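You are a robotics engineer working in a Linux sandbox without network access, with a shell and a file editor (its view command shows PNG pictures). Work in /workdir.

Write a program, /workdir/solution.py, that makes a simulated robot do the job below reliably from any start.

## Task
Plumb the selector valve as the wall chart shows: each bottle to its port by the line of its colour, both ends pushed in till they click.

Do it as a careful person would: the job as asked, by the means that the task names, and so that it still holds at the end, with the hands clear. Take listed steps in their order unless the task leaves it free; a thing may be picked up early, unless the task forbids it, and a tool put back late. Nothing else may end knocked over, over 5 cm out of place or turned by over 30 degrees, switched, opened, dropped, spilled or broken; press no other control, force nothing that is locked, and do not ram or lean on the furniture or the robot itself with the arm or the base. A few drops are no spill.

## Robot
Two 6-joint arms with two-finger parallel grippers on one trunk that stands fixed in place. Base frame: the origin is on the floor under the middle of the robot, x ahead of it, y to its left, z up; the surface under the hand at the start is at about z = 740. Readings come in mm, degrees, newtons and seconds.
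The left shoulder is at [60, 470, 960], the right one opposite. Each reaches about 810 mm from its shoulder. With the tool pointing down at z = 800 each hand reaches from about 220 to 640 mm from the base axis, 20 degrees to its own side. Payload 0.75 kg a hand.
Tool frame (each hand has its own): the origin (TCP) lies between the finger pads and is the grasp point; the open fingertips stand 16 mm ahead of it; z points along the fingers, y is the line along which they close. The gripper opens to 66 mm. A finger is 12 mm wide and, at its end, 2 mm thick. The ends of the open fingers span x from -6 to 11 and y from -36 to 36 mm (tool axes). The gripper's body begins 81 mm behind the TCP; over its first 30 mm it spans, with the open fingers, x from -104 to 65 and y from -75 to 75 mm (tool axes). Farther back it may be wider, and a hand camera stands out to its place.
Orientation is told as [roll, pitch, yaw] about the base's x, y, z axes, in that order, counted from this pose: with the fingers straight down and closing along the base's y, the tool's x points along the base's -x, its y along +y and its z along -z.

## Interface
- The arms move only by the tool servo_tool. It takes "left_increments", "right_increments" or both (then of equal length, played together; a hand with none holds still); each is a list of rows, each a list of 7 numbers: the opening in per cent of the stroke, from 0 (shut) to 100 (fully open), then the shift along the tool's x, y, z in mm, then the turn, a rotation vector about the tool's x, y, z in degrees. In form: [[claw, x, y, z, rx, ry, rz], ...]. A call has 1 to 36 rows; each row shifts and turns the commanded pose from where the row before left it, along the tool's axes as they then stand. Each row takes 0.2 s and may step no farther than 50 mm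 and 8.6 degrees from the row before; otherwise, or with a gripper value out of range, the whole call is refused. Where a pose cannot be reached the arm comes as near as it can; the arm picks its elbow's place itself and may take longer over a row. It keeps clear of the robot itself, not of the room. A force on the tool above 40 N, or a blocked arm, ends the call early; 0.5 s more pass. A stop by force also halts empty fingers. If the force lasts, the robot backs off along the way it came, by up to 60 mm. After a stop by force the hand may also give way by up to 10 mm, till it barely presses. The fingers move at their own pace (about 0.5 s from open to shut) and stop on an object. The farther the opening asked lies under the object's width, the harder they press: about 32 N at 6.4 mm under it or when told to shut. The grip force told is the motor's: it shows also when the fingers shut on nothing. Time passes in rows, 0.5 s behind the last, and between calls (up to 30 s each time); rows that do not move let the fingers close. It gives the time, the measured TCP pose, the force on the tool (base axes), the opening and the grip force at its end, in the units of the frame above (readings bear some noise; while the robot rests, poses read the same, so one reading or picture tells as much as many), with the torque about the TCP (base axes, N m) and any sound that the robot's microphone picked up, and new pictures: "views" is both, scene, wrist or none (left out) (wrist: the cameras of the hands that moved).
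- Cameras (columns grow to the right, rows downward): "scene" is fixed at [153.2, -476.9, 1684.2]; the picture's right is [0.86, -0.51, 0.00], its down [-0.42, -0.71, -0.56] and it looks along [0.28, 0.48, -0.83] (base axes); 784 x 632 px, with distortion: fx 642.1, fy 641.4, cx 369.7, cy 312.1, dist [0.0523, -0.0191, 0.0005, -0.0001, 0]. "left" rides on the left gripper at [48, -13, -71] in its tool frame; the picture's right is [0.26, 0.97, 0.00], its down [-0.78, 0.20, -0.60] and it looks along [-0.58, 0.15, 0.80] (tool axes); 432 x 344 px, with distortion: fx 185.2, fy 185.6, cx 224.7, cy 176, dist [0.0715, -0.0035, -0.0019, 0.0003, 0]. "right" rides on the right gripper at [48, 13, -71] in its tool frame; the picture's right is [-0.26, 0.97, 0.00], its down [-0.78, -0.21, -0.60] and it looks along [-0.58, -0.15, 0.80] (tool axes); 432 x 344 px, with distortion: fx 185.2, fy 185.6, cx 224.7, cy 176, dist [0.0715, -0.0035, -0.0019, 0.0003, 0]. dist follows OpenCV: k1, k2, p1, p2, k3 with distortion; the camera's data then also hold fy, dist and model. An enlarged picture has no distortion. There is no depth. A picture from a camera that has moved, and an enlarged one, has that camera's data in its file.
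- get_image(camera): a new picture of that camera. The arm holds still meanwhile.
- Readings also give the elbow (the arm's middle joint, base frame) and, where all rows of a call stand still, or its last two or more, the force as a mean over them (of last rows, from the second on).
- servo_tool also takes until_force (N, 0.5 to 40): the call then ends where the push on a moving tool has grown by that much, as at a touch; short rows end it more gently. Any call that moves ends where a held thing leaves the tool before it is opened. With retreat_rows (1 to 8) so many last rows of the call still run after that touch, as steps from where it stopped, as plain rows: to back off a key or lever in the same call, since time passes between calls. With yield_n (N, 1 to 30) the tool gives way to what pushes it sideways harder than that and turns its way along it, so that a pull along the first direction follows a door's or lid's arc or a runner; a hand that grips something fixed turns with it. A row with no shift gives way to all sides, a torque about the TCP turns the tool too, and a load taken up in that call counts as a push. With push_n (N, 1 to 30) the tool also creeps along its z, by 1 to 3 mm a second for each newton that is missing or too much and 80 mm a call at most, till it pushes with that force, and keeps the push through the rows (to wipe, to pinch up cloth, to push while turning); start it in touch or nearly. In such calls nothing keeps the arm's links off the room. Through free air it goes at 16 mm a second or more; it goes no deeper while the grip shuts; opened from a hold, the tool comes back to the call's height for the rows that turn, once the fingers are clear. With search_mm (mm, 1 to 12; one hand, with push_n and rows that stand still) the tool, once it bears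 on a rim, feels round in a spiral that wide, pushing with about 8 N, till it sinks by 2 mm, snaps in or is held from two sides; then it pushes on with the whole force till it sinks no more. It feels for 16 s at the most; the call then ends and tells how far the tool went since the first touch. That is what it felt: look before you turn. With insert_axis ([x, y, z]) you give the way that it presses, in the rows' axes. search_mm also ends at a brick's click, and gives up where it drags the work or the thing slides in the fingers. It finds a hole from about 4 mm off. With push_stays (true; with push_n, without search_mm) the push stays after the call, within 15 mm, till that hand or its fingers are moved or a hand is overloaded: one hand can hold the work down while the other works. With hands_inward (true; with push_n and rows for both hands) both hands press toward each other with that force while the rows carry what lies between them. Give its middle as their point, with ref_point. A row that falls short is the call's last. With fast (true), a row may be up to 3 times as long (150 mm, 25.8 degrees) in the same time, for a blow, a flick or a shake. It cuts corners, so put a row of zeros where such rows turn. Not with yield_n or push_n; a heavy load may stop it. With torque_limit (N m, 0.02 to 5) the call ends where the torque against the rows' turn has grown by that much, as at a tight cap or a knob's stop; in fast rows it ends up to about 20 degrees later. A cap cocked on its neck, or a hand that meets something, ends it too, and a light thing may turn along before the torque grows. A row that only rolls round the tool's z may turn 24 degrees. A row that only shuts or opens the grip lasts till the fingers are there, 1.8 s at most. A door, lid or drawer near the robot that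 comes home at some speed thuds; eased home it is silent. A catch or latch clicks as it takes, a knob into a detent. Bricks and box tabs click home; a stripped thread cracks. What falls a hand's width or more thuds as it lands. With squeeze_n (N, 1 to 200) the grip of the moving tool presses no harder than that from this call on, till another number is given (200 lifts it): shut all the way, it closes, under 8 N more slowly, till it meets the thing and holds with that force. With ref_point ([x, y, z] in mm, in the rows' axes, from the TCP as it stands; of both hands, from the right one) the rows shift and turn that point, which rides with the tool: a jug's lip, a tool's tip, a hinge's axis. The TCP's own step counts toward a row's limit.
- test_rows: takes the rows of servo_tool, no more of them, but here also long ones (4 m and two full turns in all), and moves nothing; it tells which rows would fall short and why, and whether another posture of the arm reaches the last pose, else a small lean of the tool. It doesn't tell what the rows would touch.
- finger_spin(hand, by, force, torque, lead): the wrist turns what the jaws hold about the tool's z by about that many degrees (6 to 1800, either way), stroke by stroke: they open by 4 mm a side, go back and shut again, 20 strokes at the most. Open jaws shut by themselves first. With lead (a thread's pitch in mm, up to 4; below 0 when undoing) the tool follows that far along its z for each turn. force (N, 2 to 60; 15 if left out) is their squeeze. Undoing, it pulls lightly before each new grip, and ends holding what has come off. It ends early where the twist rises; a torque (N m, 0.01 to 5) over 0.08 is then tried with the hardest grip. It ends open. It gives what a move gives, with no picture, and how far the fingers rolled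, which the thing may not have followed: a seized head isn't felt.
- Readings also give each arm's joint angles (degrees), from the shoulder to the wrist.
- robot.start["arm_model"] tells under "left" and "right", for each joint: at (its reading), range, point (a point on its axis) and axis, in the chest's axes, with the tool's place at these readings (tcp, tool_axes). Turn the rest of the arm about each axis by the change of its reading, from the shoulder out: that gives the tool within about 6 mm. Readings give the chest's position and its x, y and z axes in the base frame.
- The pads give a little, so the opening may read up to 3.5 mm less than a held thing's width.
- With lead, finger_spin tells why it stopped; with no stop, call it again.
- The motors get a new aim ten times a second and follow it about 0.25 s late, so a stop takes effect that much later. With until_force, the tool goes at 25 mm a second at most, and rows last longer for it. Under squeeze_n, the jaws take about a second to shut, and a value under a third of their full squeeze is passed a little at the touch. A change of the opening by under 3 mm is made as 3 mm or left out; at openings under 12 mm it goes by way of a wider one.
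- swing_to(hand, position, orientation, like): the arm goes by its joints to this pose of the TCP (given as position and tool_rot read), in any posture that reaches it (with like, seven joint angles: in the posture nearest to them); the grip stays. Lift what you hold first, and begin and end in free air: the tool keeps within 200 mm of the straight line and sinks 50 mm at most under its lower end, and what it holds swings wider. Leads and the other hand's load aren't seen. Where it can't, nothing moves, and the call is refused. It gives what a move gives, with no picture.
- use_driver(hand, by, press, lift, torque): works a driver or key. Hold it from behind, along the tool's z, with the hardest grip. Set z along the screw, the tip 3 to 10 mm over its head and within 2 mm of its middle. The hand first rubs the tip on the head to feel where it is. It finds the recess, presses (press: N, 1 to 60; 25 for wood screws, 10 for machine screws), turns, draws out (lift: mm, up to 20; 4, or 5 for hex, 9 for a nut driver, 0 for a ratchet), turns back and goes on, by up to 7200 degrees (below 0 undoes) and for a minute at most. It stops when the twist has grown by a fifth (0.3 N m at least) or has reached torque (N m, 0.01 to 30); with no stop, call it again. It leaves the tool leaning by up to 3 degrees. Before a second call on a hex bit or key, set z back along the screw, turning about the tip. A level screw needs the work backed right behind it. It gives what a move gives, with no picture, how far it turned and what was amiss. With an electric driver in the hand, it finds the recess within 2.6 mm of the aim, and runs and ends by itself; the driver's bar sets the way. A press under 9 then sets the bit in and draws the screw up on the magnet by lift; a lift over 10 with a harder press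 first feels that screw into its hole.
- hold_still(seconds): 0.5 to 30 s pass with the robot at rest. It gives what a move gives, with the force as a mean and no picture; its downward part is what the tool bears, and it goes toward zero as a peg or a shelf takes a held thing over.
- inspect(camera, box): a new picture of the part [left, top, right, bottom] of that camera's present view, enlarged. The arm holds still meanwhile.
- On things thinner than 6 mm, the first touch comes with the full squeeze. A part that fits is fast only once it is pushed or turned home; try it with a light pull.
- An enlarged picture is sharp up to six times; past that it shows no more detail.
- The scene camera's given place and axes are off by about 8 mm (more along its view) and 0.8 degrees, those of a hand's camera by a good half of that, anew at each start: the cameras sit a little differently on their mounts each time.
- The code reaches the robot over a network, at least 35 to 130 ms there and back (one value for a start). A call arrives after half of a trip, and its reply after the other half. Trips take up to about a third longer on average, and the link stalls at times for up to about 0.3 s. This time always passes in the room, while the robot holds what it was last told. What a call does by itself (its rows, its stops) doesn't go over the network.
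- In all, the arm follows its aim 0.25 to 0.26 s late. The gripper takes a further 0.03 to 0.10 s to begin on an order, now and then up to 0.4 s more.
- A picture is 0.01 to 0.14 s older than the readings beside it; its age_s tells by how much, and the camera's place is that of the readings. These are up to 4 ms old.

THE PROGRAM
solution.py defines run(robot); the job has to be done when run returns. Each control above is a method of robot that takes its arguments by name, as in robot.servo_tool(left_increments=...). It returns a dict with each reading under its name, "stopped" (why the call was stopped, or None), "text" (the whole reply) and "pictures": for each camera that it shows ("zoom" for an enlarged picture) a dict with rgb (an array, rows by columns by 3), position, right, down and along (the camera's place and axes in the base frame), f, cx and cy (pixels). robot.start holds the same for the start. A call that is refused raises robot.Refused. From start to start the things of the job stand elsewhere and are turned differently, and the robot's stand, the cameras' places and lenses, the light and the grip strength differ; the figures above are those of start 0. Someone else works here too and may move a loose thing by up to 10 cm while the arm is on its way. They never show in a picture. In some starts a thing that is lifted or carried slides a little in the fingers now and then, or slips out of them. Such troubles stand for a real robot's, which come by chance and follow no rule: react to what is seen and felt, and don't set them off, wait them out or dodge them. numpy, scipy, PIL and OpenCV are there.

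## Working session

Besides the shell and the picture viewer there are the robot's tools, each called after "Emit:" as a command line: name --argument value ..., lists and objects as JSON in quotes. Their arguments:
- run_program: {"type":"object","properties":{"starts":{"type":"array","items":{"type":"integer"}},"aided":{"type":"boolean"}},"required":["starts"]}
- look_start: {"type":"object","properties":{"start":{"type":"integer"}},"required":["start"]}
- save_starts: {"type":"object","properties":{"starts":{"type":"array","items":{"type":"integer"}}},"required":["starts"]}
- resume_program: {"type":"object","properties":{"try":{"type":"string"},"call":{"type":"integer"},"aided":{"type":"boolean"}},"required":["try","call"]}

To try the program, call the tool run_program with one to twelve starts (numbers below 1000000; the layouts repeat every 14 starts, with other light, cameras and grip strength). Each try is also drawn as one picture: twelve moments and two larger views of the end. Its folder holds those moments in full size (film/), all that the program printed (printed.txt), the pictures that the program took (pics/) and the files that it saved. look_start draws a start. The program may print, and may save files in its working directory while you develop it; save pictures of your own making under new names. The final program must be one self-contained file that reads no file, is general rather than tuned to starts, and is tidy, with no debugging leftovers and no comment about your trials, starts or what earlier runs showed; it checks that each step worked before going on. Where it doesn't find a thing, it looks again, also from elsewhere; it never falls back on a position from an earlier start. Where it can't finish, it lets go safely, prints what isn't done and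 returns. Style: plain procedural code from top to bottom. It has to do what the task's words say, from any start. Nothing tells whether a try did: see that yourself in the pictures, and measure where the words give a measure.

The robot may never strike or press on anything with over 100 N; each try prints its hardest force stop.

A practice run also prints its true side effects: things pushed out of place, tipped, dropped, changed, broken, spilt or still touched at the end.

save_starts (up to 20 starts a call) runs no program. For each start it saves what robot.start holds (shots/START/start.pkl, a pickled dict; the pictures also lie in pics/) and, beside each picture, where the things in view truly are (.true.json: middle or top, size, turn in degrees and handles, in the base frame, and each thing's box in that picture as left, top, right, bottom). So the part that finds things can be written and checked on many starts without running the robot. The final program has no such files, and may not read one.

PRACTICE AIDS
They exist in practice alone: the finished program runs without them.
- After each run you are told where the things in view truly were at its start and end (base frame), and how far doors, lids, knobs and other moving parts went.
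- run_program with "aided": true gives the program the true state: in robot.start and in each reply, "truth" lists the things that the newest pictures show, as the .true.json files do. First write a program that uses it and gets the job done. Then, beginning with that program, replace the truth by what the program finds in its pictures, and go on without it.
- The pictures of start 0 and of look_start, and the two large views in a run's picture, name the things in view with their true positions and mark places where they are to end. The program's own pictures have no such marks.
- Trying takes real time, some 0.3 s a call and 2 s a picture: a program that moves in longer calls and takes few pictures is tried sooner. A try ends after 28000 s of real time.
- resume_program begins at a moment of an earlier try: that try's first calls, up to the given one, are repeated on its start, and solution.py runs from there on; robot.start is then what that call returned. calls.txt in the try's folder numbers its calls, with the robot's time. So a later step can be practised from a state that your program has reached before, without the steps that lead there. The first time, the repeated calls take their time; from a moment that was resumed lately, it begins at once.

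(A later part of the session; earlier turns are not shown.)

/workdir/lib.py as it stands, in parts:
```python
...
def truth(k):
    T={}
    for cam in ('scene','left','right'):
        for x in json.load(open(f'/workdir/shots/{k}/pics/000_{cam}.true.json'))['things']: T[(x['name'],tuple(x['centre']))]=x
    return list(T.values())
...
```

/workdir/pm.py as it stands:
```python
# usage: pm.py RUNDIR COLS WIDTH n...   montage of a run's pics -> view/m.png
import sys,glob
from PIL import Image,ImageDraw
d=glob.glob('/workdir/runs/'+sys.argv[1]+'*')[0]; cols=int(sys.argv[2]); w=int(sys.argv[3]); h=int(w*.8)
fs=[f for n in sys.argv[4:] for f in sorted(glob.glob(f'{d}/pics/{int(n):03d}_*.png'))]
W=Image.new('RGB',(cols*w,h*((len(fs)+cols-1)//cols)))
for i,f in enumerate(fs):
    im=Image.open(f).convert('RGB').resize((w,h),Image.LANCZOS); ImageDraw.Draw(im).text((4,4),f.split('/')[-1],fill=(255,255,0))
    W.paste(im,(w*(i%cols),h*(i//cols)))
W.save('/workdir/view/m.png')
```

View /workdir/view/m.png

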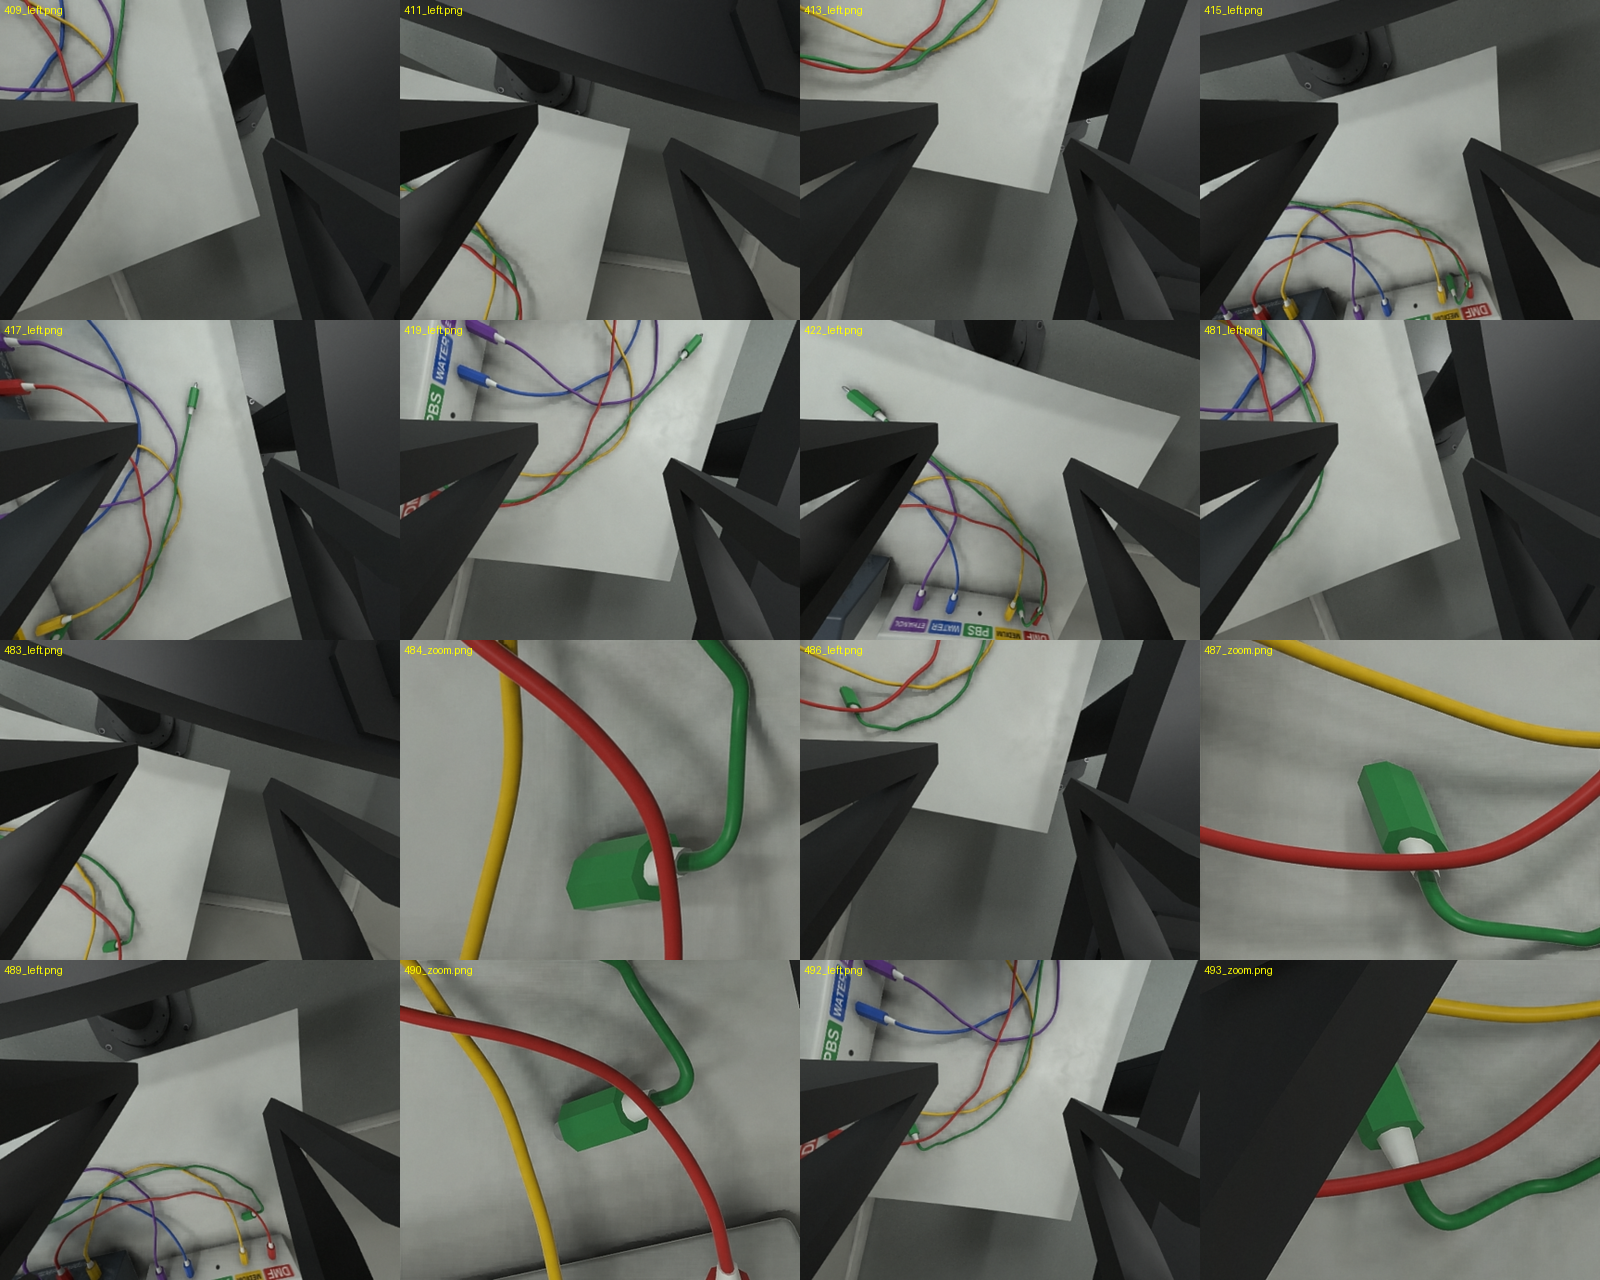

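```bash
cd /workdir && cat lib.py dev.py drv.py ed1.py build.py pk.py && cp -r src old/src8 && cp final.py old/final8.py
```

```text
import glob, pickle, os, time, json
for _f in sorted(glob.glob('/workdir/src/*.py')): exec(compile(open(_f).read(),_f,'exec'))
from dev import Rec, load, pics_of, rgb, logto
np.set_printoptions(suppress=True,linewidth=200,precision=2)
def cell_of(start): return new_cell(SimpleNamespace(start=start))
def draw_plug(im,view,plug,col=(255,255,255)):
    P,T,N1,N2=PLUG_EDGES; eye=(view.pose[0]-plug[0])@plug[1]
    seen=np.maximum(((eye-P)*N1).sum(1),((eye-P)*N2).sum(1))>0
    for p in project(view,placed(plug,P[seen])): cv2.circle(im,tuple(int(x) for x in np.clip(np.round(p*16),-1e6,1e6)),12,col,-1,cv2.LINE_AA,4)
    a,b=np.round(project(view,placed(plug,[[13,0,0],[23,0,0]]))).astype(int); cv2.line(im,tuple(map(int,a)),tuple(map(int,b)),(0,255,255),1)
def bgr(view): return np.clip(view.image,0,255).astype(np.uint8)[:,:,::-1].copy()
def start_of(run):
    s=load(run)[0][2]
    for i,cam,p,r in pics_of(run):
        if i==0: s['pictures'][cam]=rgb(p)
    return s
def checkpoint(cell,name,**extra):
    d={k:v for k,v in vars(cell).items() if k!='robot'}
    st=dict(cell.robot.start)
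    pickle.dump((d,st,extra,cell.robot.n),open(f'ck_{name}_{cell.robot.n}.pkl','wb'))
def restore(robot,path):
    d,st,extra,n=pickle.load(open(path,'rb')); now=robot.start; robot.start=st
    return SimpleNamespace(robot=robot,**d),extra
def brief(text):
    keep=[l for l in text.splitlines() if not l.startswith(('left_','right_','chest','time_s')) and 'joints allow' not in l]
    return ' | '.join(keep)
def truth(k):
    T={}
    for cam in ('scene','left','right'):
        for x in json.load(open(f'/workdir/shots/{k}/pics/000_{cam}.true.json'))['things']: T[(x['name'],tuple(x['centre']))]=x
    return list(T.values())
def faces_of(T):
    F={}
    for x in T:
        for kind,n in (('station','bottle station'),('valve','selector valve')):
            if x['name']==n:
                yaw=(x['yaw']+90+90)%180-90; A=face_axes(yaw); F[kind]=(np.array([*x['centre'][:2],780])+50*A[:,2],A)
    return F
_LOG={}
def note(*a):
    if 'f' not in _LOG: _LOG['f']=open('out.txt','w')
    r=_LOG.get('robot'); print(r.n if r else '',*a,file=_LOG['f'],flush=True)
def begin(robot):
    _LOG.clear(); robot=Rec(robot); _LOG['robot']=robot; return robot
import numpy as np, cv2, os, sys, pickle, time
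from scipy.spatial.transform import Rotation as Rot
R0 = np.diag([-1.0, 1.0, -1.0])
def rpy(a): return Rot.from_euler('xyz', a, degrees=True).as_matrix() @ R0
def pose(r, h): return np.array(r[h+'_position']), rpy(r[h+'_tool_rot'])
def rows_to(p0,Ra,p1,Rb,claw,step=25,ang=6):
    rv = Rot.from_matrix(Ra.T@Rb).as_rotvec(degrees=True)
    n = int(max(1,np.ceil(np.linalg.norm(p1-p0)/step),np.ceil(np.linalg.norm(rv)/ang)))
    rows=[]; R=Ra
    for i in range(n):
        rows.append([claw,*(R.T@(p1-p0)/n),*(rv/n)])
        R=R@Rot.from_rotvec(rv/n,degrees=True).as_matrix()
    return [[float(x) for x in r] for r in rows]
class Rec:
    """records every call and reply"""
    cap=950
    def __init__(s,robot):
        s._r=robot; s.start=robot.start; s.Refused=robot.Refused; s.n=0
        s.f=open('log.pkl','wb'); s._put('start',{},robot.start)
    def _put(s,name,kw,r):
        r2=dict(r); r2['pictures']={c:{k:v for k,v in p.items() if k!='rgb'} for c,p in r.get('pictures',{}).items()}
        pickle.dump((name,kw,r2),s.f); s.f.flush()
    def __getattr__(s,name):
        f=getattr(s._r,name)
        def g(**kw):
            if s.n>=s.cap: raise RuntimeError('call cap')
            r=f(**kw); s.n+=1; s._put(name,kw,r); return r
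        return g
def load(run):
    out=[]; f=open(run+'/log.pkl','rb')
    while True:
        try: out.append(pickle.load(f))
        except EOFError: return out
def getpic(run,log,i,cam=None):
    ps=log[i][2]['pictures']; cam=cam or list(ps)[0]
    p=dict(ps[cam]); p['rgb']=cv2.imread(f'{run}/pics/{i:03d}_{cam}.png')[:,:,::-1].copy(); return p
import glob
def pics_of(run):
    """all pictures of a run in order: list of (call index, camera, picture dict, reply)"""
    log=load(run); files=sorted(glob.glob(run+'/pics/*.png')); out=[]
    groups={}
    for f in files: groups.setdefault(os.path.basename(f).split('_')[0],[]).append(f)
    keys=sorted(groups,key=int); k=0
    for i,(name,kw,r) in enumerate(log):
        if 'left_position' in r: last=r
        if not r['pictures']: continue
        if k>=len(keys): break
        for cam,p in r['pictures'].items():
            p=dict(p); p['file']=f'{run}/pics/{keys[k]}_{cam}.png'
            out.append((i,cam,p,last))
        k+=1
    return out
def rgb(p):
    p['rgb']=cv2.imread(p['file'])[:,:,::-1].copy(); return p
def logto(path='out.txt'):
    f=open(path,'w')
    def L(*a): print(*a,file=f,flush=True)
    return L
import sys; sys.path.insert(0,'/workdir')
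import lib, traceback
def run(robot):
    try: lib.run(robot)
    except Exception:
        lib.note(traceback.format_exc()); raise
def sub(f,*pairs):
    p='/workdir/src/'+f; s=open(p).read()
    for a,b in pairs:
        assert s.count(a)==1,(f,a,s.count(a))
        s=s.replace(a,b)
    open(p,'w').write(s)
if __name__=='__main__':
  sub('a_base.py',
  ('''Units are mm,''','''The robot reads the chart, then looks at the bottle station and the valve from several sides, which also shows
the errors of each arm's readings.  Line by line, the left hand takes the station's end and the right hand the
valve's end; each aims its plug by its own camera, pushes it in till it clicks and sees that it stands home.

Units are mm,'''),
  (', linear_sum_assignment',''),('STROKE = 66.0\n',''),
  ('''PLAY = np.array([[-0.12, -1.8, -0.7, -0.18, -0.1, -0.15],      # how far friction and weight let each joint trail its command,
                 [0.2, -0.25, 0.05, 0.12, 0.28, 0.18]])        # turning down and turning up
STIFFNESS = np.array([2.4, 2.8, 3.0, 1.7, 1.7, 0.5])            # N m for each degree that a joint trails
ERROR_SPREAD = np.array([1.0, 1.5, 1.5, 2.5, 2.5, 2.5, 0.7, 0.7, 0.7])      # joint readings, and the camera's turn
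''','''
# How far friction and weight let each joint trail its command, turning down and turning up.
PLAY = np.array([[-0.12, -1.8, -0.7, -0.18, -0.1, -0.15], [0.2, -0.25, 0.05, 0.12, 0.28, 0.18]])
STIFFNESS = np.array([2.4, 2.8, 3.0, 1.7, 1.7, 0.5])                        # N m for each degree that a joint trails
ERROR_SPREAD = np.array([1.0, 1.5, 1.5, 2.5, 2.5, 2.5, 0.7, 0.7, 0.7])      # of joint readings and the camera's turn
'''),
  ('''# Points on the outside of a gripper that is a little open, in its tool frame.
HULL = np.concatenate([np.linspace((a[0], side * a[1], a[2]), (b[0], side * b[1], b[2]), 5) for side in (-1, 1) for a, b in (
    ((-6, 16, 16), (-28, 36, -55)), ((11, 16, 16), (28, 36, -55)), ((-22, 0, -78), (-22, 75, -78)), ((22, 0, -78), (22, 75, -78)),
    ((-22, 75, -106), (22, 75, -106)), ((-48, 22, -96), (-85, 22, -96)), ((-106, 22, -124), (-106, 22, -143)),
    ((72, 0, -74), (72, 35, -74)), ((-35, 35, -140), (-35, 35, -200)))])
''','''# Edges of one half of a gripper that is a little open, and points on both halves, in its tool frame.
OUTLINE = (((-6, 16, 16), (-28, 36, -55)), ((11, 16, 16), (28, 36, -55)), ((-22, 0, -78), (-22, 75, -78)),
           ((22, 0, -78), (22, 75, -78)), ((-22, 75, -106), (22, 75, -106)), ((-48, 22, -96), (-85, 22, -96)),
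           ((-106, 22, -124), (-106, 22, -143)), ((72, 0, -74), (72, 35, -74)), ((-35, 35, -140), (-35, 35, -200)))
HULL = np.concatenate([np.linspace(a, b, 5) * [1, side, 1] for side in (-1, 1) for a, b in OUTLINE])
'''),
  ('''FACE_UNKNOWN = np.array([100, 100, 100, 3, 3, 30.0])
FACE_MOVED = np.array([100, 100, 1.5, 0.3, 0.3, 30])
FACE_KNOWN = np.array([2, 2, 2, 0.3, 0.3, 0.3])
MARK_PLACE''','''MARK_PLACE'''),
  ('''DIGITS = """''','''
# How far a face may be from where it is thought to be, along and about the base's axes.
FACE_UNKNOWN = np.array([100, 100, 100, 3, 3, 30.0])
FACE_MOVED = np.array([100, 100, 1.5, 0.3, 0.3, 30])
FACE_KNOWN = np.array([2, 2, 2, 0.3, 0.3, 0.3])

DIGITS = """'''),
  ('''    return turn(axis / max(np.linalg.norm(axis), 1e-9) * np.degrees(np.arctan2(np.linalg.norm(axis), unit(start) @ unit(end))))''',
   '''    sine = max(np.linalg.norm(axis), 1e-9)
    return turn(axis / sine * np.degrees(np.arctan2(sine, unit(start) @ unit(end))))'''),
  ('''        miss = np.r_[pose[0] - at[0], turn_vector(pose[1] @ at[1].T)]
        if np.abs(miss).max() < 0.005:
            return angles
        step = np.linalg.lstsq(jacobian, miss, rcond=1e-6)[0]''','''        off = np.r_[pose[0] - at[0], turn_vector(pose[1] @ at[1].T)]
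        if np.abs(off).max() < 0.005:
            return angles
        step = np.linalg.lstsq(jacobian, off, rcond=1e-6)[0]'''),
  ('''claw=100.0, held=None, sightings=[], clutter''','''claw=100.0,
        held=None, sightings=[], clutter'''),
  ('''    """An arm's model and state.  errors holds what its joint readings lack and how its camera is turned."""''',
   '''    """An arm's model and state.

    errors holds what its joint readings lack and how its camera is turned, aim is its commanded pose,
    and held is the pose of the plug between its fingers, in the tool frame.
    """'''),
  ('''    arm.force = np.array(reply[hand + "_contact_force"])
''',''),
  ('''    """Note an arm's readings.  The''','''    """Keep an arm's readings.  The'''),
  )
  sub('b_see.py',
  ('''        shape = cv2.GaussianBlur(((side * y > 0) & (x < -0.4 * np.maximum(side * y - 0.5, 0))).astype(np.float32), (0, 0), 1.2)
''','''        corner = (side * y > 0) & (x < -0.4 * np.maximum(side * y - 0.5, 0))
        shape = cv2.GaussianBlur(corner.astype(np.float32), (0, 0), 1.2)
'''),
  ('''        front, back, neck, tail = [[x * ahead + radius * side / np.cos(np.pi / 8) for side in (last, corner)] for x, radius in
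                                   ((PLUG_HALF, PLUG_RADIUS), (-PLUG_HALF, PLUG_RADIUS), (-PLUG_HALF, 3.8), (COLLAR_END, 2.0))]
''','''        front, back, neck, tail = [[x * ahead + radius * side / np.cos(np.pi / 8) for side in (last, corner)]
                                   for x, radius in rims]
'''),
  ('''    edges, skin = [], []
''','''    rims = (PLUG_HALF, PLUG_RADIUS), (-PLUG_HALF, PLUG_RADIUS), (-PLUG_HALF, 3.8), (COLLAR_END, 2.0)
    edges, skin = [], []
'''),
  ('''        seen = np.maximum(((eye - edges) * normals).sum(1), ((eye - edges) * next_normals).sum(1)) > 0.05 * np.linalg.norm(eye)
        lit = ((eye - skin) * skin_normals).sum(1) > 0.3 * np.hypot(*eye[1:])
        seen, lit = seen & past_finger(view, placed(pose, edges)), lit & past_finger(view, placed(pose, skin))
''','''        facing = np.maximum(((eye - edges) * normals).sum(1), ((eye - edges) * next_normals).sum(1))
        seen = (facing > 0.05 * np.linalg.norm(eye)) & past_finger(view, placed(pose, edges))
        lit = (((eye - skin) * skin_normals).sum(1) > 0.3 * np.hypot(*eye[1:])) & past_finger(view, placed(pose, skin))
'''),
  ('''        run = project(view, placed(pose, edges[seen] + 0.1 * directions[seen])) - project(view, placed(pose, edges[seen]))
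        run = (run / (np.linalg.norm(run, axis=1, keepdims=True) + 1e-9)).astype(np.float32)
''','''        starts, ends = (project(view, placed(pose, edges[seen] + length * directions[seen])) for length in (0, 0.1))
        u, v = np.hsplit((ends - starts) / (np.linalg.norm(ends - starts, axis=1, keepdims=True) + 1e-9), 2)
'''),
  ('''        across, along = (np.linalg.norm(slope, axis=-1) for slope in (x * run[:, 1:] - y * run[:, :1], x * run[:, :1] + y * run[:, 1:]))
        sharp = np.maximum(across - along, 0)
''','''        sharp = np.maximum(np.linalg.norm(x * v - y * u, axis=-1) - np.linalg.norm(x * u + y * v, axis=-1), 0)
'''),
  ('''other[0]) > 18 for other in apart''','''kept[0]) > 18 for kept in apart'''),
  )
  sub('c_face.py',
  ('''        masks = {colour: cv2.morphologyEx(colour_mask(image, colour, 0.25, int(size / 2) | 3, 0.4), cv2.MORPH_CLOSE, disc(size / 3))
                 for colour in HUES}
''','''        masks = {colour: colour_mask(image, colour, 0.25, int(size / 2) | 3, 0.4) for colour in HUES}
        masks = {colour: cv2.morphologyEx(mask, cv2.MORPH_CLOSE, disc(size / 3)) for colour, mask in masks.items()}
'''),
  ('''            whole = abs(width - wide) < 2 + slack * wide and abs(blob.sum() / scale ** 2 / wide / high - 1) < 0.12 + 2 * slack
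''','''            filled = blob.sum() / scale ** 2 / wide / high
            whole = abs(width - wide) < 2 + slack * wide and abs(filled - 1) < 0.12 + 2 * slack
'''),
  ('''            whole = abs(height - high) < 1.5 + 1.5 * slack * high and abs(width - wide) < 3 + slack * high and scores.max() > 0.8 - 2 * slack
''','''            whole = (abs(height - high) < 1.5 + 1.5 * slack * high and abs(width - wide) < 3 + slack * high
                     and scores.max() > 0.8 - 2 * slack)
'''),
  ('''    shape = cv2.GaussianBlur(np.select([radius < limit for limit in radii], shades, 0).astype(np.float32), (0, 0), (0.2 if close else 0.45) * scale)
    score = cv2.matchTemplate(grey, shape, cv2.TM_CCOEFF_NORMED) * (cv2.matchTemplate(grey, shape, cv2.TM_CCOEFF) > 3 * scale ** 2)
''','''    shape = np.select([radius < limit for limit in radii], shades, 0).astype(np.float32)
    shape = cv2.GaussianBlur(shape, (0, 0), (0.2 if close else 0.45) * scale)
    distinct = cv2.matchTemplate(grey, shape, cv2.TM_CCOEFF) > 3 * scale ** 2
    score = cv2.matchTemplate(grey, shape, cv2.TM_CCOEFF_NORMED) * distinct
'''),
  ('''    pairs = np.array(named + [(complex(*socket_place(kind, index)[:2]), complex(*at)) for index in range(5) for at in sockets])
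''','''    holes = [(complex(*socket_place(kind, index)[:2]), complex(*at)) for index in range(5) for at in sockets]
    pairs = np.array(named + holes)
'''),
  ('''        off = np.abs(seen + factor * (pairs[:, 0] - model) - pairs[:, 1]) / (1.5 + slack * (10 + 0.1 * np.abs(pairs[:, 0] - model)))
''','''        reach = pairs[:, 0] - model
        off = np.abs(seen + factor * reach - pairs[:, 1]) / (1.5 + slack * (10 + 0.1 * np.abs(reach)))
'''),
  ('for name, middle, blob, size in mark_blobs(view.image, kind, 7)','for name, middle, _, size in mark_blobs(view.image, kind, 7)'),
  )
  sub('c_wall.py',('count, labels, stats, _ =','_, labels, stats, _ ='))
  sub('d_move.py',
  ('''    call(cell, "swing_to", hand=hand, position=aim[0].tolist(), orientation=orientation.tolist(), like=np.insert(angles, 2, 0.0).tolist())''',
   '''    call(cell, "swing_to", hand=hand, position=aim[0].tolist(), orientation=orientation.tolist(),
         like=np.insert(angles, 2, 0.0).tolist())'''),
  ('''    return min((angles - arm.limits[:, 0]).min(), (arm.limits[:, 1] - angles).min(), angles[2] - 15, 2 * (angles[4] - 10), angles[5] + 55)''',
   '''    to_limits = min((angles - arm.limits[:, 0]).min(), (arm.limits[:, 1] - angles).min())
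    return min(to_limits, angles[2] - 15, 2 * (angles[4] - 10), angles[5] + 55)'''),
  ('and note what it reads and hears','and keep what it reads and hears'),
  ('''    """All that is known of the robot and its work."""''','''    """All that is known of the robot and its work.  tried and seated hold the lines' ends as (hand, colour)."""'''),
  )
  sub('e_survey.py',
  ('''            badges = {colour: max((found[colour] for found in (badges, closer) if colour in found), key=lambda badge: badge[0].max())
                      for colour in {*badges, *closer}}
''','''            badges = dict(sorted([*badges.items(), *closer.items()], key=lambda item: item[1][0].max()))
'''),
  ('''    for x, y, z, yaw in ((340, 150, 950, 0), (340, 220, 930, 0), (330, 80, 930, 0), (290, 150, 960, 15), (370, 150, 960, -15)):''',
   '''    for x, y, z, yaw in SEARCHES:'''),
  ('''        for right, up, out, yaw, tilt, lean in ((0, 70, 130, 0, 20, 10), (-90, 75, 85, -10, 28, 0), (-80, 120, 75, 10, 32, 25),
                                                (90, 120, 120, -10, 18, 0), (90, 75, 85, 10, 28, 25), (0, 90, 70, 0, 35, -5)):''',
   '''        for right, up, out, yaw, tilt, lean in SURVEYS:'''),
  ('''def rest_pose(hand):''','''# Where a hand looks for its face from, as x, y outwards, z and heading outwards.
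SEARCHES = ((340, 150, 950, 0), (340, 220, 930, 0), (330, 80, 930, 0), (290, 150, 960, 15), (370, 150, 960, -15))
# Where it then looks at it from, as a place in the face's frame, heading, tilt and lean.
SURVEYS = ((0, 70, 130, 0, 20, 10), (-90, 75, 85, -10, 28, 0), (-80, 120, 75, 10, 32, 25),
           (90, 120, 120, -10, 18, 0), (90, 75, 85, 10, 28, 25), (0, 90, 70, 0, 35, -5))


def rest_pose(hand):'''),
  ('''        poses = [(placed(face, [right, up, out]), tool_axes(heading(-face[1][:, 2]), tilt, -lean * SIDE[hand])) for lean in (0, 12, 25)]''',
   '''        poses = [(placed(face, [right, up, out]), tool_axes(heading(-face[1][:, 2]), tilt, -lean * SIDE[hand]))
                 for lean in (0, 12, 25)]'''),
  ('''"""Note where on the table''','''"""Remember where on the table'''),
  )
  sub('f_find.py',
  ('''LYING_SPREAD =''','''# How far a plug may be from where it is thought to be: along the line of sight, then along and about its axes.
LYING_SPREAD ='''),
  ('''SCANS = ((300''','''
# Where a hand looks over the table from, as x, y outwards, z, heading outwards and tilt.
SCANS = ((300'''),
  ('''       # x, y outwards, z, heading outwards, tilt''',''),
  )
  sub('g_grip.py',
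  ('''    return sorted(product(tilts, leans, skews), key=lambda style: 0.5 * style[0] + abs(style[1]) + 0.7 * min(abs(style[2]), 30))''',
   '''    styles = product(tilts, leans, skews)
    return sorted(styles, key=lambda style: 0.5 * style[0] + abs(style[1]) + 0.7 * min(abs(style[2]), 30))'''),
  ('''        taut, slack = ((position + share * np.array([400 - position[0], out * SIDE[hand], 0]) + (TABLE + 70 - position[2]) * UP, axes)
                       for out in (55, -15))''','''        x = position[0] + share * (400 - position[0])
        taut, slack = ((np.array([x, position[1] + share * out * SIDE[hand], TABLE + 70]), axes) for out in (55, -15))'''),
  )
  sub('h_plug.py',
  ('''    lean = max((-SIDE[hand] * lean for lean in range(-10, 46, 5)), key=lambda lean: min(leeway(lean), 20.0) - 0.3 * abs(lean))''',
   '''    lean = max(-SIDE[hand] * np.arange(-10, 46, 5), key=lambda lean: min(leeway(lean), 20.0) - 0.3 * abs(lean))'''),
  ('''    through, over = (eye + (point - eye) * (PIN_END + out - eye[0]) / (point - eye)[0] for point in (peephole, [PLUG_HALF, 0, PLUG_RADIUS]))''',
   '''    through, over = (eye + sight * (PIN_END + out - eye[0]) / sight[0]
                     for sight in (peephole - eye, [PLUG_HALF, 0, PLUG_RADIUS] - eye))'''),
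  ('''note("   push", force, pin, arm.force @ socket[1])''','''note("   push", force, pin)'''),
  )
  sub('i_job.py',('except Trouble as trouble:','except (Trouble, ValueError, cv2.error) as trouble:'))
import glob,re,ast,builtins
text='\n'.join(open(f).read() for f in sorted(glob.glob('/workdir/src/*.py')))
out=[]
for l in text.splitlines():
    s=l.strip()
    if re.match(r'(if .*: )?note\(',s) or s.startswith('checkpoint(') or s=='robot = begin(robot)': continue
    out.append(l.rstrip())
text='\n'.join(out)+'\n'
text=re.sub(r'\n{4,}','\n\n\n',text)
open('/workdir/final.py','w').write(text)
tree=ast.parse(text)
names=[n.id for n in ast.walk(tree) if isinstance(n,ast.Name) and isinstance(n.ctx,ast.Load)]
defined=set()
for n in tree.body:
    if isinstance(n,(ast.FunctionDef,ast.ClassDef)): defined.add(n.name)
    if isinstance(n,ast.Assign): defined|={m.id for t in n.targets for m in ast.walk(t) if isinstance(m,ast.Name)}
    if isinstance(n,(ast.Import,ast.ImportFrom)): defined|={a.asname or a.name for a in n.names}
print('unused globals',defined-set(names))
for f in tree.body:
    if isinstance(f,ast.FunctionDef):
        st={n.id for n in ast.walk(f) if isinstance(n,ast.Name) and isinstance(n.ctx,ast.Store)}|{a.arg for n in ast.walk(f) if isinstance(n,ast.arguments) for a in n.args}|{n.name for n in ast.walk(f) if isinstance(n,(ast.FunctionDef,ast.ExceptHandler)) and n is not f and n.name}
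        ld={n.id for n in ast.walk(f) if isinstance(n,ast.Name) and isinstance(n.ctx,ast.Load)}
        if st-ld-{'_'}: print('unused in',f.name,st-ld-{'_'})
        if ld-st-defined-set(dir(builtins)): print('undefined in',f.name,ld-st-defined-set(dir(builtins)))
        if st&defined: print('shadows in',f.name,st&defined)
print(len(text.splitlines()),'lines; longest',max(map(len,text.splitlines())),'; over 130:',sum(len(l)>130 for l in text.splitlines()),'; over 120:',sum(len(l)>120 for l in text.splitlines()))
# usage: pk.py RUN COLS WIDTH call...   montage of the pictures taken by those calls
import sys,subprocess,glob,os
sys.path.insert(0,'/workdir')
from dev import pics_of
run=glob.glob(f'/workdir/runs/{sys.argv[1]}*')[0]
P={}
for i,cam,p,r in pics_of(run): P.setdefault(i,[]).append(p['file'])
files=[]
for a in sys.argv[4:]:
    lo,hi=(a.split('-')+[a])[:2] if '-' in a else (a,a)
    for i in range(int(lo),int(hi)+1):
        files+=P.get(i,[])
print([os.path.basename(f) for f in files])
if os.path.exists('/workdir/view/m.png'): os.remove('/workdir/view/m.png')
subprocess.run(['python3','/workdir/mont.py',sys.argv[2],sys.argv[3],*files])
```

```bash
cd /workdir && cat src/f_find.py src/g_grip.py; ls runs | tail -50 | tr '\n' ' '; ls runs/049_start1001 | head; du -sh runs
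```

```text
# ---------------------------------------------------------------- finding plugs

# How far a plug may be from where it is thought to be: along the line of sight, then along and about its axes.
LYING_SPREAD = np.array([8, 4, 4, 2, 3, 3, 7.0])
HELD_SPREAD = np.array([2, 2.5, 0.7, 2.5, 2, 12, 1.5])
STANDING_SPREAD = np.array([1.0, 3.5, 0.7, 0.7, 15, 2, 2])
GOOD_FIT = 1.5
FAIR_FIT = 1.3                          # enough where the fingers or a socket tell that the plug is there

# Where a hand looks over the table from, as x, y outwards, z, heading outwards and tilt.
SCANS = ((300, 160, 950, 60, -30), (260, 260, 950, 0, -30), (340, 260, 950, 90, -30), (260, 180, 920, -30, -15),
         (340, 20, 960, 60, -30), (420, 140, 960, 90, -30), (300, 80, 920, 0, -15))


def other(hand):
    return HANDS[1 - HANDS.index(hand)]


def socket_index(cell, hand, colour):
    return cell.names[hand].index(colour if hand == "left" else cell.ports[colour])


def socket_of(cell, hand, colour, face=None):
    """The frame of the socket for this hand's end of a line."""
    return chain(face or cell.faces[hand], (socket_place(FACE_OF[hand], socket_index(cell, hand, colour)), np.eye(3)))


def plug_at(socket, lean, place):
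    """The pose of a plug that points square at a socket, with its pin's end at a place in the socket's frame."""
    return placed(socket, np.add(place, [0, 0, PIN_END])), turn([0, 0, heading(-socket[1][:, 2])]) @ turn([lean, 0, 0])


def lying_level(cell, hand):
    return cell.faces[hand][0][2] - SOCKET_HEIGHT + PLUG_RADIUS - 2


def scan_pose(hand, scan):
    x, y, z, yaw, tilt = scan
    return np.array([x, y * SIDE[hand], z], float), tool_axes(yaw * SIDE[hand], tilt)


def refit(cell, hand, colour, plug, spread):
    """Look closely at a plug whose pose is roughly known; gives its pose and how well that fits."""
    return best_fit(zoom(cell, hand, placed(plug, PLUG_BOX), 2 + 1.5 * spread[1]), colour, [plug, plug], spread)


def lying_guesses(cell, hand, view, colour):
    """Where plugs of a colour seem to lie in full view on the open table close by, this hand's end first."""
    guesses = [guess for guess in plug_guesses(view, colour, lying_level(cell, hand))
               if in_view(view, placed(guess, [[-36, 0, 0], [36, 0, 0]])) and np.linalg.norm(guess[0] - view.pose[0]) < 480
               and clearance(cell, np.linspace(view.pose[0], guess[0], 30)) > 0]
    return sorted(guesses[:3], key=lambda guess: -SIDE[hand] * guess[0][1])


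def other_lines(view, colour, level):
    """Points of the table that lines of the other colours cover."""
    covered = np.max([tint(view.image, name) for name in HUES if name != colour], axis=0)[::2, ::2] > 0.6
    directions = rays(view, np.r_[[view.centre], 2 * np.argwhere(covered)[:, ::-1]])[1:]
    return view.pose[0] + directions * (level - view.pose[0][2]) / np.minimum(directions[:, 2:], -0.1)


def far_to_near(cell):
    """The colours in the order in which no line has to be carried over a loose one."""
    ahead = {colour: [] for colour in HUES}
    for hand in HANDS:
        missing = set(HUES)
        for scan in SCANS[:3]:
            if missing:
                travel(cell, {hand: scan_pose(hand, scan)})
                view = snap(cell, hand)
            for colour in sorted(missing):
                for place, _ in lying_guesses(cell, hand, view, colour)[:1]:
                    if SIDE[hand] * place[1] > 0:
                        ahead[colour].append(place[0])
                        missing.remove(colour)
        travel(cell, {hand: rest_pose(hand)})
    note("ahead", {c: np.round(a) for c, a in ahead.items()})
    return sorted(HUES, key=lambda colour: -np.mean(ahead[colour] or [0.0]))


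def find_lying(cell, hand, colour):
    """The pose of a loose plug on the table that is this hand's to take."""
    arm, partner = cell.arms[hand], cell.arms[other(hand)]
    both_loose = partner.held is None and (partner.hand, colour) not in cell.seated
    arm.claw = 100.0
    for pose in (scan_pose(hand, scan) for scan in SCANS):
        if ease(cell, hand, pose) < 15 or np.linalg.norm(pose[0] - tool_pose(partner)[0]) < 260:
            continue
        travel(cell, {hand: pose})
        view = snap(cell, hand)
        for guess in lying_guesses(cell, hand, view, colour):
            if both_loose and SIDE[hand] * guess[0][1] < -40 or np.linalg.norm(guess[0] - tool_pose(partner)[0]) < 60:
                continue
            both_ways = [guess, guess, (guess[0], turn([0, 0, 180]) @ guess[1])]
            closer = zoom(cell, hand, placed(guess, PLUG_BOX), 11)
            plug, quality = best_fit(closer, colour, both_ways, LYING_SPREAD * [2, 1.5, 1.5, 2, 1, 1, 2])
            note("   seen", hand, colour, plug[0], round(heading(plug[1][:, 0])), round(quality, 2), round(lying_level(cell, hand), 1))
            if quality > GOOD_FIT and abs(plug[0][2] - lying_level(cell, hand)) < 18:
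                arm.clutter = other_lines(view, colour, plug[0][2])
                return plug
    raise Trouble(f"the {hand} hand finds no loose {colour} plug")


def standing_plug(cell, hand, colour, socket):
    """The pose of a plug of this colour that is seen in a socket, and how far it stands out from home; or None."""
    plug, quality = refit(cell, hand, colour, plug_at(socket, 0.0, (0, 0, HOME + 1)), STANDING_SPREAD)
    pin = placed(chain(inverse(socket), plug), [PIN_END, 0, 0])
    note("   standing", hand, colour, pin - [0, 0, HOME], round(quality, 2))
    return (plug, pin[2] - HOME) if quality > FAIR_FIT and np.hypot(*pin[:2]) < 5 else None


def find_standing(cell, hand, colour):
    """The pose of a plug of this colour in any socket of a hand's face, or None."""
    for face in view_face(cell, hand):
        view = snap(cell, hand)
        colouring = tint(view.image, colour)
        for index in range(5):
            socket = chain(face, (socket_place(FACE_OF[hand], index), np.eye(3)))
            body = placed(socket, np.linspace((0, 0, 10), (0, 0, 30), 8))
            found = sample(colouring, project(view, [body])).mean() > 0.5 and standing_plug(cell, hand, colour, socket)
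            if found:
                return found[0]
    return None


def check_seats(cell, hand, colours):
    """Look which of these plugs stand home in their sockets, and keep account of them."""
    doubtful = set(colours)
    for face in view_face(cell, hand):
        for colour in sorted(doubtful):
            found = standing_plug(cell, hand, colour, socket_of(cell, hand, colour, face))
            if found and found[1] < 0.9:
                doubtful.remove(colour)
                cell.seated.add((hand, colour))
        if not doubtful:
            return
    cell.seated -= {(hand, colour) for colour in doubtful}
    print(f"not seen home in the {FACE_OF[hand]}:", ", ".join(sorted(doubtful)))

# ---------------------------------------------------------------- taking and laying down

def plainest_first(tilts, leans, skews):
    styles = product(tilts, leans, skews)
    return sorted(styles, key=lambda style: 0.5 * style[0] + abs(style[1]) + 0.7 * min(abs(style[2]), 30))


# Ways to take a plug, as (tilt, lean, skew): those fit for pushing it in, and those that only serve to shift it.
WORKING_GRIPS = plainest_first((30, 38, 46), (0, -10, 10), (0, -10, 10))
SOCKET_GRIPS = plainest_first((30, 38), (0, -15, 15, -30, 30, -45, 45), (0,))
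SHIFTING_GRIPS = plainest_first((5, 25, 45), (0, -12, 12, -24, 24, -32, 32), (0, -18, 18, 180))


def grip_pose(plug, style, up=0.0):
    """Where the tool takes a level plug, or waits so many mm above that."""
    tilt, lean, skew = style
    yaw = heading(plug[1][:, 0]) + skew
    axes, sideways = tool_axes(yaw, tilt, lean), np.sin(np.radians(lean))
    tip = [-6.0 - 0.4 * max(up - 12, 0), -up * sideways, up - 5.5 + 10 * abs(sideways)]
    return plug[0] + turn([0, 0, yaw]) @ tip - axes @ TIP, axes


def grip_ease(cell, hand, plug, style):
    return min(ease(cell, hand, grip_pose(plug, style, up)) for up in (0, 55))


def grip_style(cell, hand, plug, styles, least):
    """The plainest of these ways to take a plug that leaves the arm enough room, or None."""
    style = max(styles, key=lambda style: min(grip_ease(cell, hand, plug, style), 10.0))
    note("   style", style, round(grip_ease(cell, hand, plug, style), 1))
    return style if grip_ease(cell, hand, plug, style) > least else None


def gripping(arm):
    return arm.claw == 0 and 10.0 < arm.gap < 14.8


def take(cell, hand, colour, plug, style):
    """Come down on a plug, looking again at each stage, and shut the fingers on it."""
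    arm = cell.arms[hand]
    arm.claw = 50.0
    travel(cell, {hand: grip_pose(plug, style, 55)})
    for up, claw, within in ((12, 50.0, 2.5), (0, 34.0, 1.3), (0, 34.0, 2.0)):
        plug, quality = refit(cell, hand, colour, plug, LYING_SPREAD * (0.5 if arm.claw < 50 else 1.0))
        note("   plug", up, plug[0], turn_vector(turn([0, 0, -heading(plug[1][:, 0])]) @ plug[1]), round(quality, 2))
        if quality < FAIR_FIT:
            raise Trouble(f"the {colour} plug is not where it was")
        arm.claw = claw
        settle(cell, hand, grip_pose(plug, style, up), within)
    if abs(style[1]) > 20:              # the lower finger rises as it closes, so the hand follows it down
        set_claw(cell, hand, 25.0)
        press(cell, hand, grip_pose(plug, style, -3), -3 * UP)
    note("   miss", chain(inverse(grip_pose(plug, style)), tool_pose(arm))[0])
    place, axes = chain(inverse(tool_pose(arm)), plug)
    set_claw(cell, hand, 0.0)
    note("   gap", arm.gap, place)
    if not gripping(arm):
        raise Trouble(f"the {hand} hand did not get the {colour} plug")
    along, across = unit(axes[:, 0] * [1, 0, 1]), np.array([0.0, -np.sign(axes[0, 0]), 0.0])
    arm.held = place * [1, 0, 1], np.array([along, across, np.cross(along, across)]).T


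def check_hold(cell, hand, colour):
    """See how the plug sits in the fingers now."""
    arm = cell.arms[hand]
    for spread in (HELD_SPREAD, 2 * HELD_SPREAD, 3 * HELD_SPREAD):
        if not gripping(arm):
            break
        plug, quality = refit(cell, hand, colour, chain(tool_pose(arm), arm.held), spread)
        note("   held", hand, chain(inverse(tool_pose(arm)), plug)[0], turn_vector(chain(inverse(tool_pose(arm)), plug)[1]), round(quality, 2), arm.gap)
        if quality > (GOOD_FIT if spread is HELD_SPREAD else FAIR_FIT):
            arm.held = chain(inverse(tool_pose(arm)), plug)
            return
    raise Trouble(f"the {hand} hand has lost hold of the {colour} plug")


def draw_back(cell, hands, back, up):
    """Move the held plugs back along their line, so that it stays slack, and up."""
    goals = {}
    for hand in hands:
        arm = cell.arms[hand]
        position, axes = tool_pose(arm)
        goals[hand] = position + up * UP - back * (axes @ arm.held[1])[:, 0], axes
    move(cell, goals, 12 if up else 6)


def let_go(cell, hand):
    """Open the fingers a little and raise them off the plug."""
    arm = cell.arms[hand]
    arm.held = None
    set_claw(cell, hand, 34.0)
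    position, axes = tool_pose(arm)
    move(cell, {hand: (position - 25 * axes[:, 2], axes)}, 10)
    homeward = unit(arm.points[1] - position) + UP
    move(cell, {hand: (position - 35 * axes[:, 2] + 22 * homeward, axes)}, 15)


def parking_pose(cell, hand, colour):
    """The tool's pose for laying the held plug down close by, clear of the other lines and easy to take again."""
    arm, partner = cell.arms[hand], cell.arms[other(hand)]
    position, axes = chain(tool_pose(arm), arm.held)
    axes = swing(axes[:, 0], axes[:, 0] * [1, 1, 0]) @ axes
    far_end = tool_pose(partner)[0] if partner.held else socket_of(cell, partner.hand, colour)[0]
    anchored = partner.held or (partner.hand, colour) in cell.seated
    outermost = SIDE[hand] * cell.faces[hand][0][1] + FACES[FACE_OF[hand]]["width"] / 2 + 10
    options = []
    for x, y, yaw in product(range(-150, 151, 25), range(-150, 151, 25), range(-90, 91, 30)):
        place = np.array([position[0] + x, position[1] + y, lying_level(cell, hand)])
        taut = np.linalg.norm(place - far_end) > max(400.0, np.linalg.norm(position - far_end))
        if SIDE[hand] * place[1] < outermost and not (anchored and taut):
            crowded = (np.linalg.norm(arm.clutter - place, axis=1) < 25).any()
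            options.append((np.linalg.norm([x, y, 1.5 * yaw]) + 70 * crowded, place, turn([0, 0, yaw]) @ axes))
    best, most = None, 0.0
    for _, place, axes in sorted(options, key=lambda option: option[0]):
        pose = chain((place + 8 * UP, axes), inverse(arm.held))
        merit = min(room(cell, grip_pose((place, axes), WORKING_GRIPS[0])), clearance(cell, [place]) - 25)
        if merit > most:
            merit = min(merit, grip_ease(cell, hand, (place, axes), WORKING_GRIPS[0]), 10 + ease(cell, hand, pose))
        if merit > most and ease(cell, hand, pose) > 3:
            best, most = pose, merit
        if most > 22:
            break
    if best is None:
        raise Trouble(f"the {hand} hand has nowhere to lay the {colour} plug")
    note("   park", chain(best, arm.held)[0], round(heading(chain(best, arm.held)[1][:, 0])), round(most))
    return best


def lay_down(cell, hand, colour):
    position, axes = parking_pose(cell, hand, colour)
    travel(cell, {hand: (position + 25 * UP, axes)}, 15)
    move(cell, {hand: (position, axes)}, 10)
    let_go(cell, hand)


def pick_up(cell, hand, colour):
    """Get a working grip on this hand's end of a line; a plug that lies awkwardly is shifted first."""
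    plug = (hand, colour) in cell.tried and find_standing(cell, hand, colour)
    if plug:
        style = grip_style(cell, hand, plug, SOCKET_GRIPS, 2)
        if not style:
            raise Trouble(f"the {hand} hand has no room to take the {colour} plug out again")
        take(cell, hand, colour, plug, style)
        draw_back(cell, [hand], 30, 0)
        return
    partner = cell.arms[other(hand)]
    for _ in range(4):
        plug = find_lying(cell, hand, colour)
        if partner.held and np.linalg.norm(plug[0] - tool_pose(partner)[0]) < 280:
            raise Trouble(f"the {colour} plugs lie too close together for both hands")
        style = grip_style(cell, hand, plug, WORKING_GRIPS, 5)
        if style:
            take(cell, hand, colour, plug, style)
            return
        style = grip_style(cell, hand, plug, SHIFTING_GRIPS, 2)
        if not style:
            break
        take(cell, hand, colour, plug, style)
        draw_back(cell, [hand], 5, 25)
        lay_down(cell, hand, colour)
    raise Trouble(f"the {hand} hand has no room to take the {colour} plug")


def drag_line(cell, hand):
    """Pull a line some way over the table by its held end, which draws the loose end out of its corner; then slacken it."""
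    position, axes = tool_pose(cell.arms[hand])
    for share in (1.0, 0.7, 0.4):
        x = position[0] + share * (400 - position[0])
        taut, slack = ((np.array([x, position[1] + share * out * SIDE[hand], TABLE + 70]), axes) for out in (55, -15))
        if min(ease(cell, hand, taut), ease(cell, hand, slack)) > 10:
            draw_back(cell, [hand], 0, 20)
            for goal in (taut, slack):
                travel(cell, {hand: goal}, 12)
            return
040_start21 040_start22 040_start23 041_start26 041_start29 041_start35 042_start2 042_start26 042_start29 042_start456791 048_start202 048_start204 048_start209 048_start213 048_start236 048_start238 048_start248 048_start256 048_start286 048_start289 048_start291 048_start292 049_start1001 049_start1002 049_start1003 049_start1004 049_start1005 049_start1006 049_start1007 049_start1008 049_start1009 049_start1010 049_start1011 049_start1012 050_start1007 050_start204 050_start248 050_start26 051_start2001 051_start2002 051_start2003 051_start2004 051_start2005 051_start2006 051_start2007 051_start2008 051_start2009 051_start2010 051_start2011 051_start2012 calls.txt
ck_blue_135.pkl
ck_green_445.pkl
ck_purple_282.pkl
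ck_ready_44.pkl
ck_red_355.pkl
ck_yellow_208.pkl
film
film.png
log.pkl
8.8G	runs
```

```bash
cd /workdir && cat > tmp1.py <<'E'
import lib, numpy as np, json
for k in range(210,224):
    T=lib.truth(k)
    lines={x['name'].split()[0]:np.array(x['corners'][:2])[:,:2] for x in T if x['name'].endswith(' line')}
    plugs=[(x['name'].split()[0],np.array(x['centre'][:2])) for x in T if x['name'].endswith('connector')]
    out=[]
    for c,p in plugs:
        for d,(a,b) in lines.items():
            if d==c: continue
            u=(b-a)/np.linalg.norm(b-a); a2=a-44*u; b2=b+44*u
            t=np.clip((p-a2)@u,0,np.linalg.norm(b2-a2)); dist=np.linalg.norm(a2+t*u-p)
            if dist<28: out.append(f"{c}{'L' if p[1]>0 else 'R'}-{d}:{dist:.0f}")
    print(k%14,len(plugs),' '.join(out))
E
python tmp1.py; df -h /workdir | tail -1
```

```text
0 10 
1 9 
2 10 
3 10 
4 10 
5 10 redL-green:10 yellowL-blue:12 blueR-yellow:12
6 10 
7 10 
8 10 greenL-red:26
9 10 
10 10 
11 10 
12 10 blueR-yellow:23
13 10 
/dev/vda        252G   11G   71G  14% //workdir/tmp1.py:10: RuntimeWarning: invalid value encountered in divide
  u=(b-a)/np.linalg.norm(b-a); a2=a-44*u; b2=b+44*u
```

```bash
cd /workdir && for d in runs/0[3-5]*_start*; do n=${d##*start}; if [ $((n%14)) -eq 5 ]; then echo $d; fi; done; python pm.py 051_start2007 4 400 78 81 83 88 92 155 157 161 166 181 170 173 175 178 182 185
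```

```text
runs/030_start5
runs/038_start19
runs/051_start2007
```

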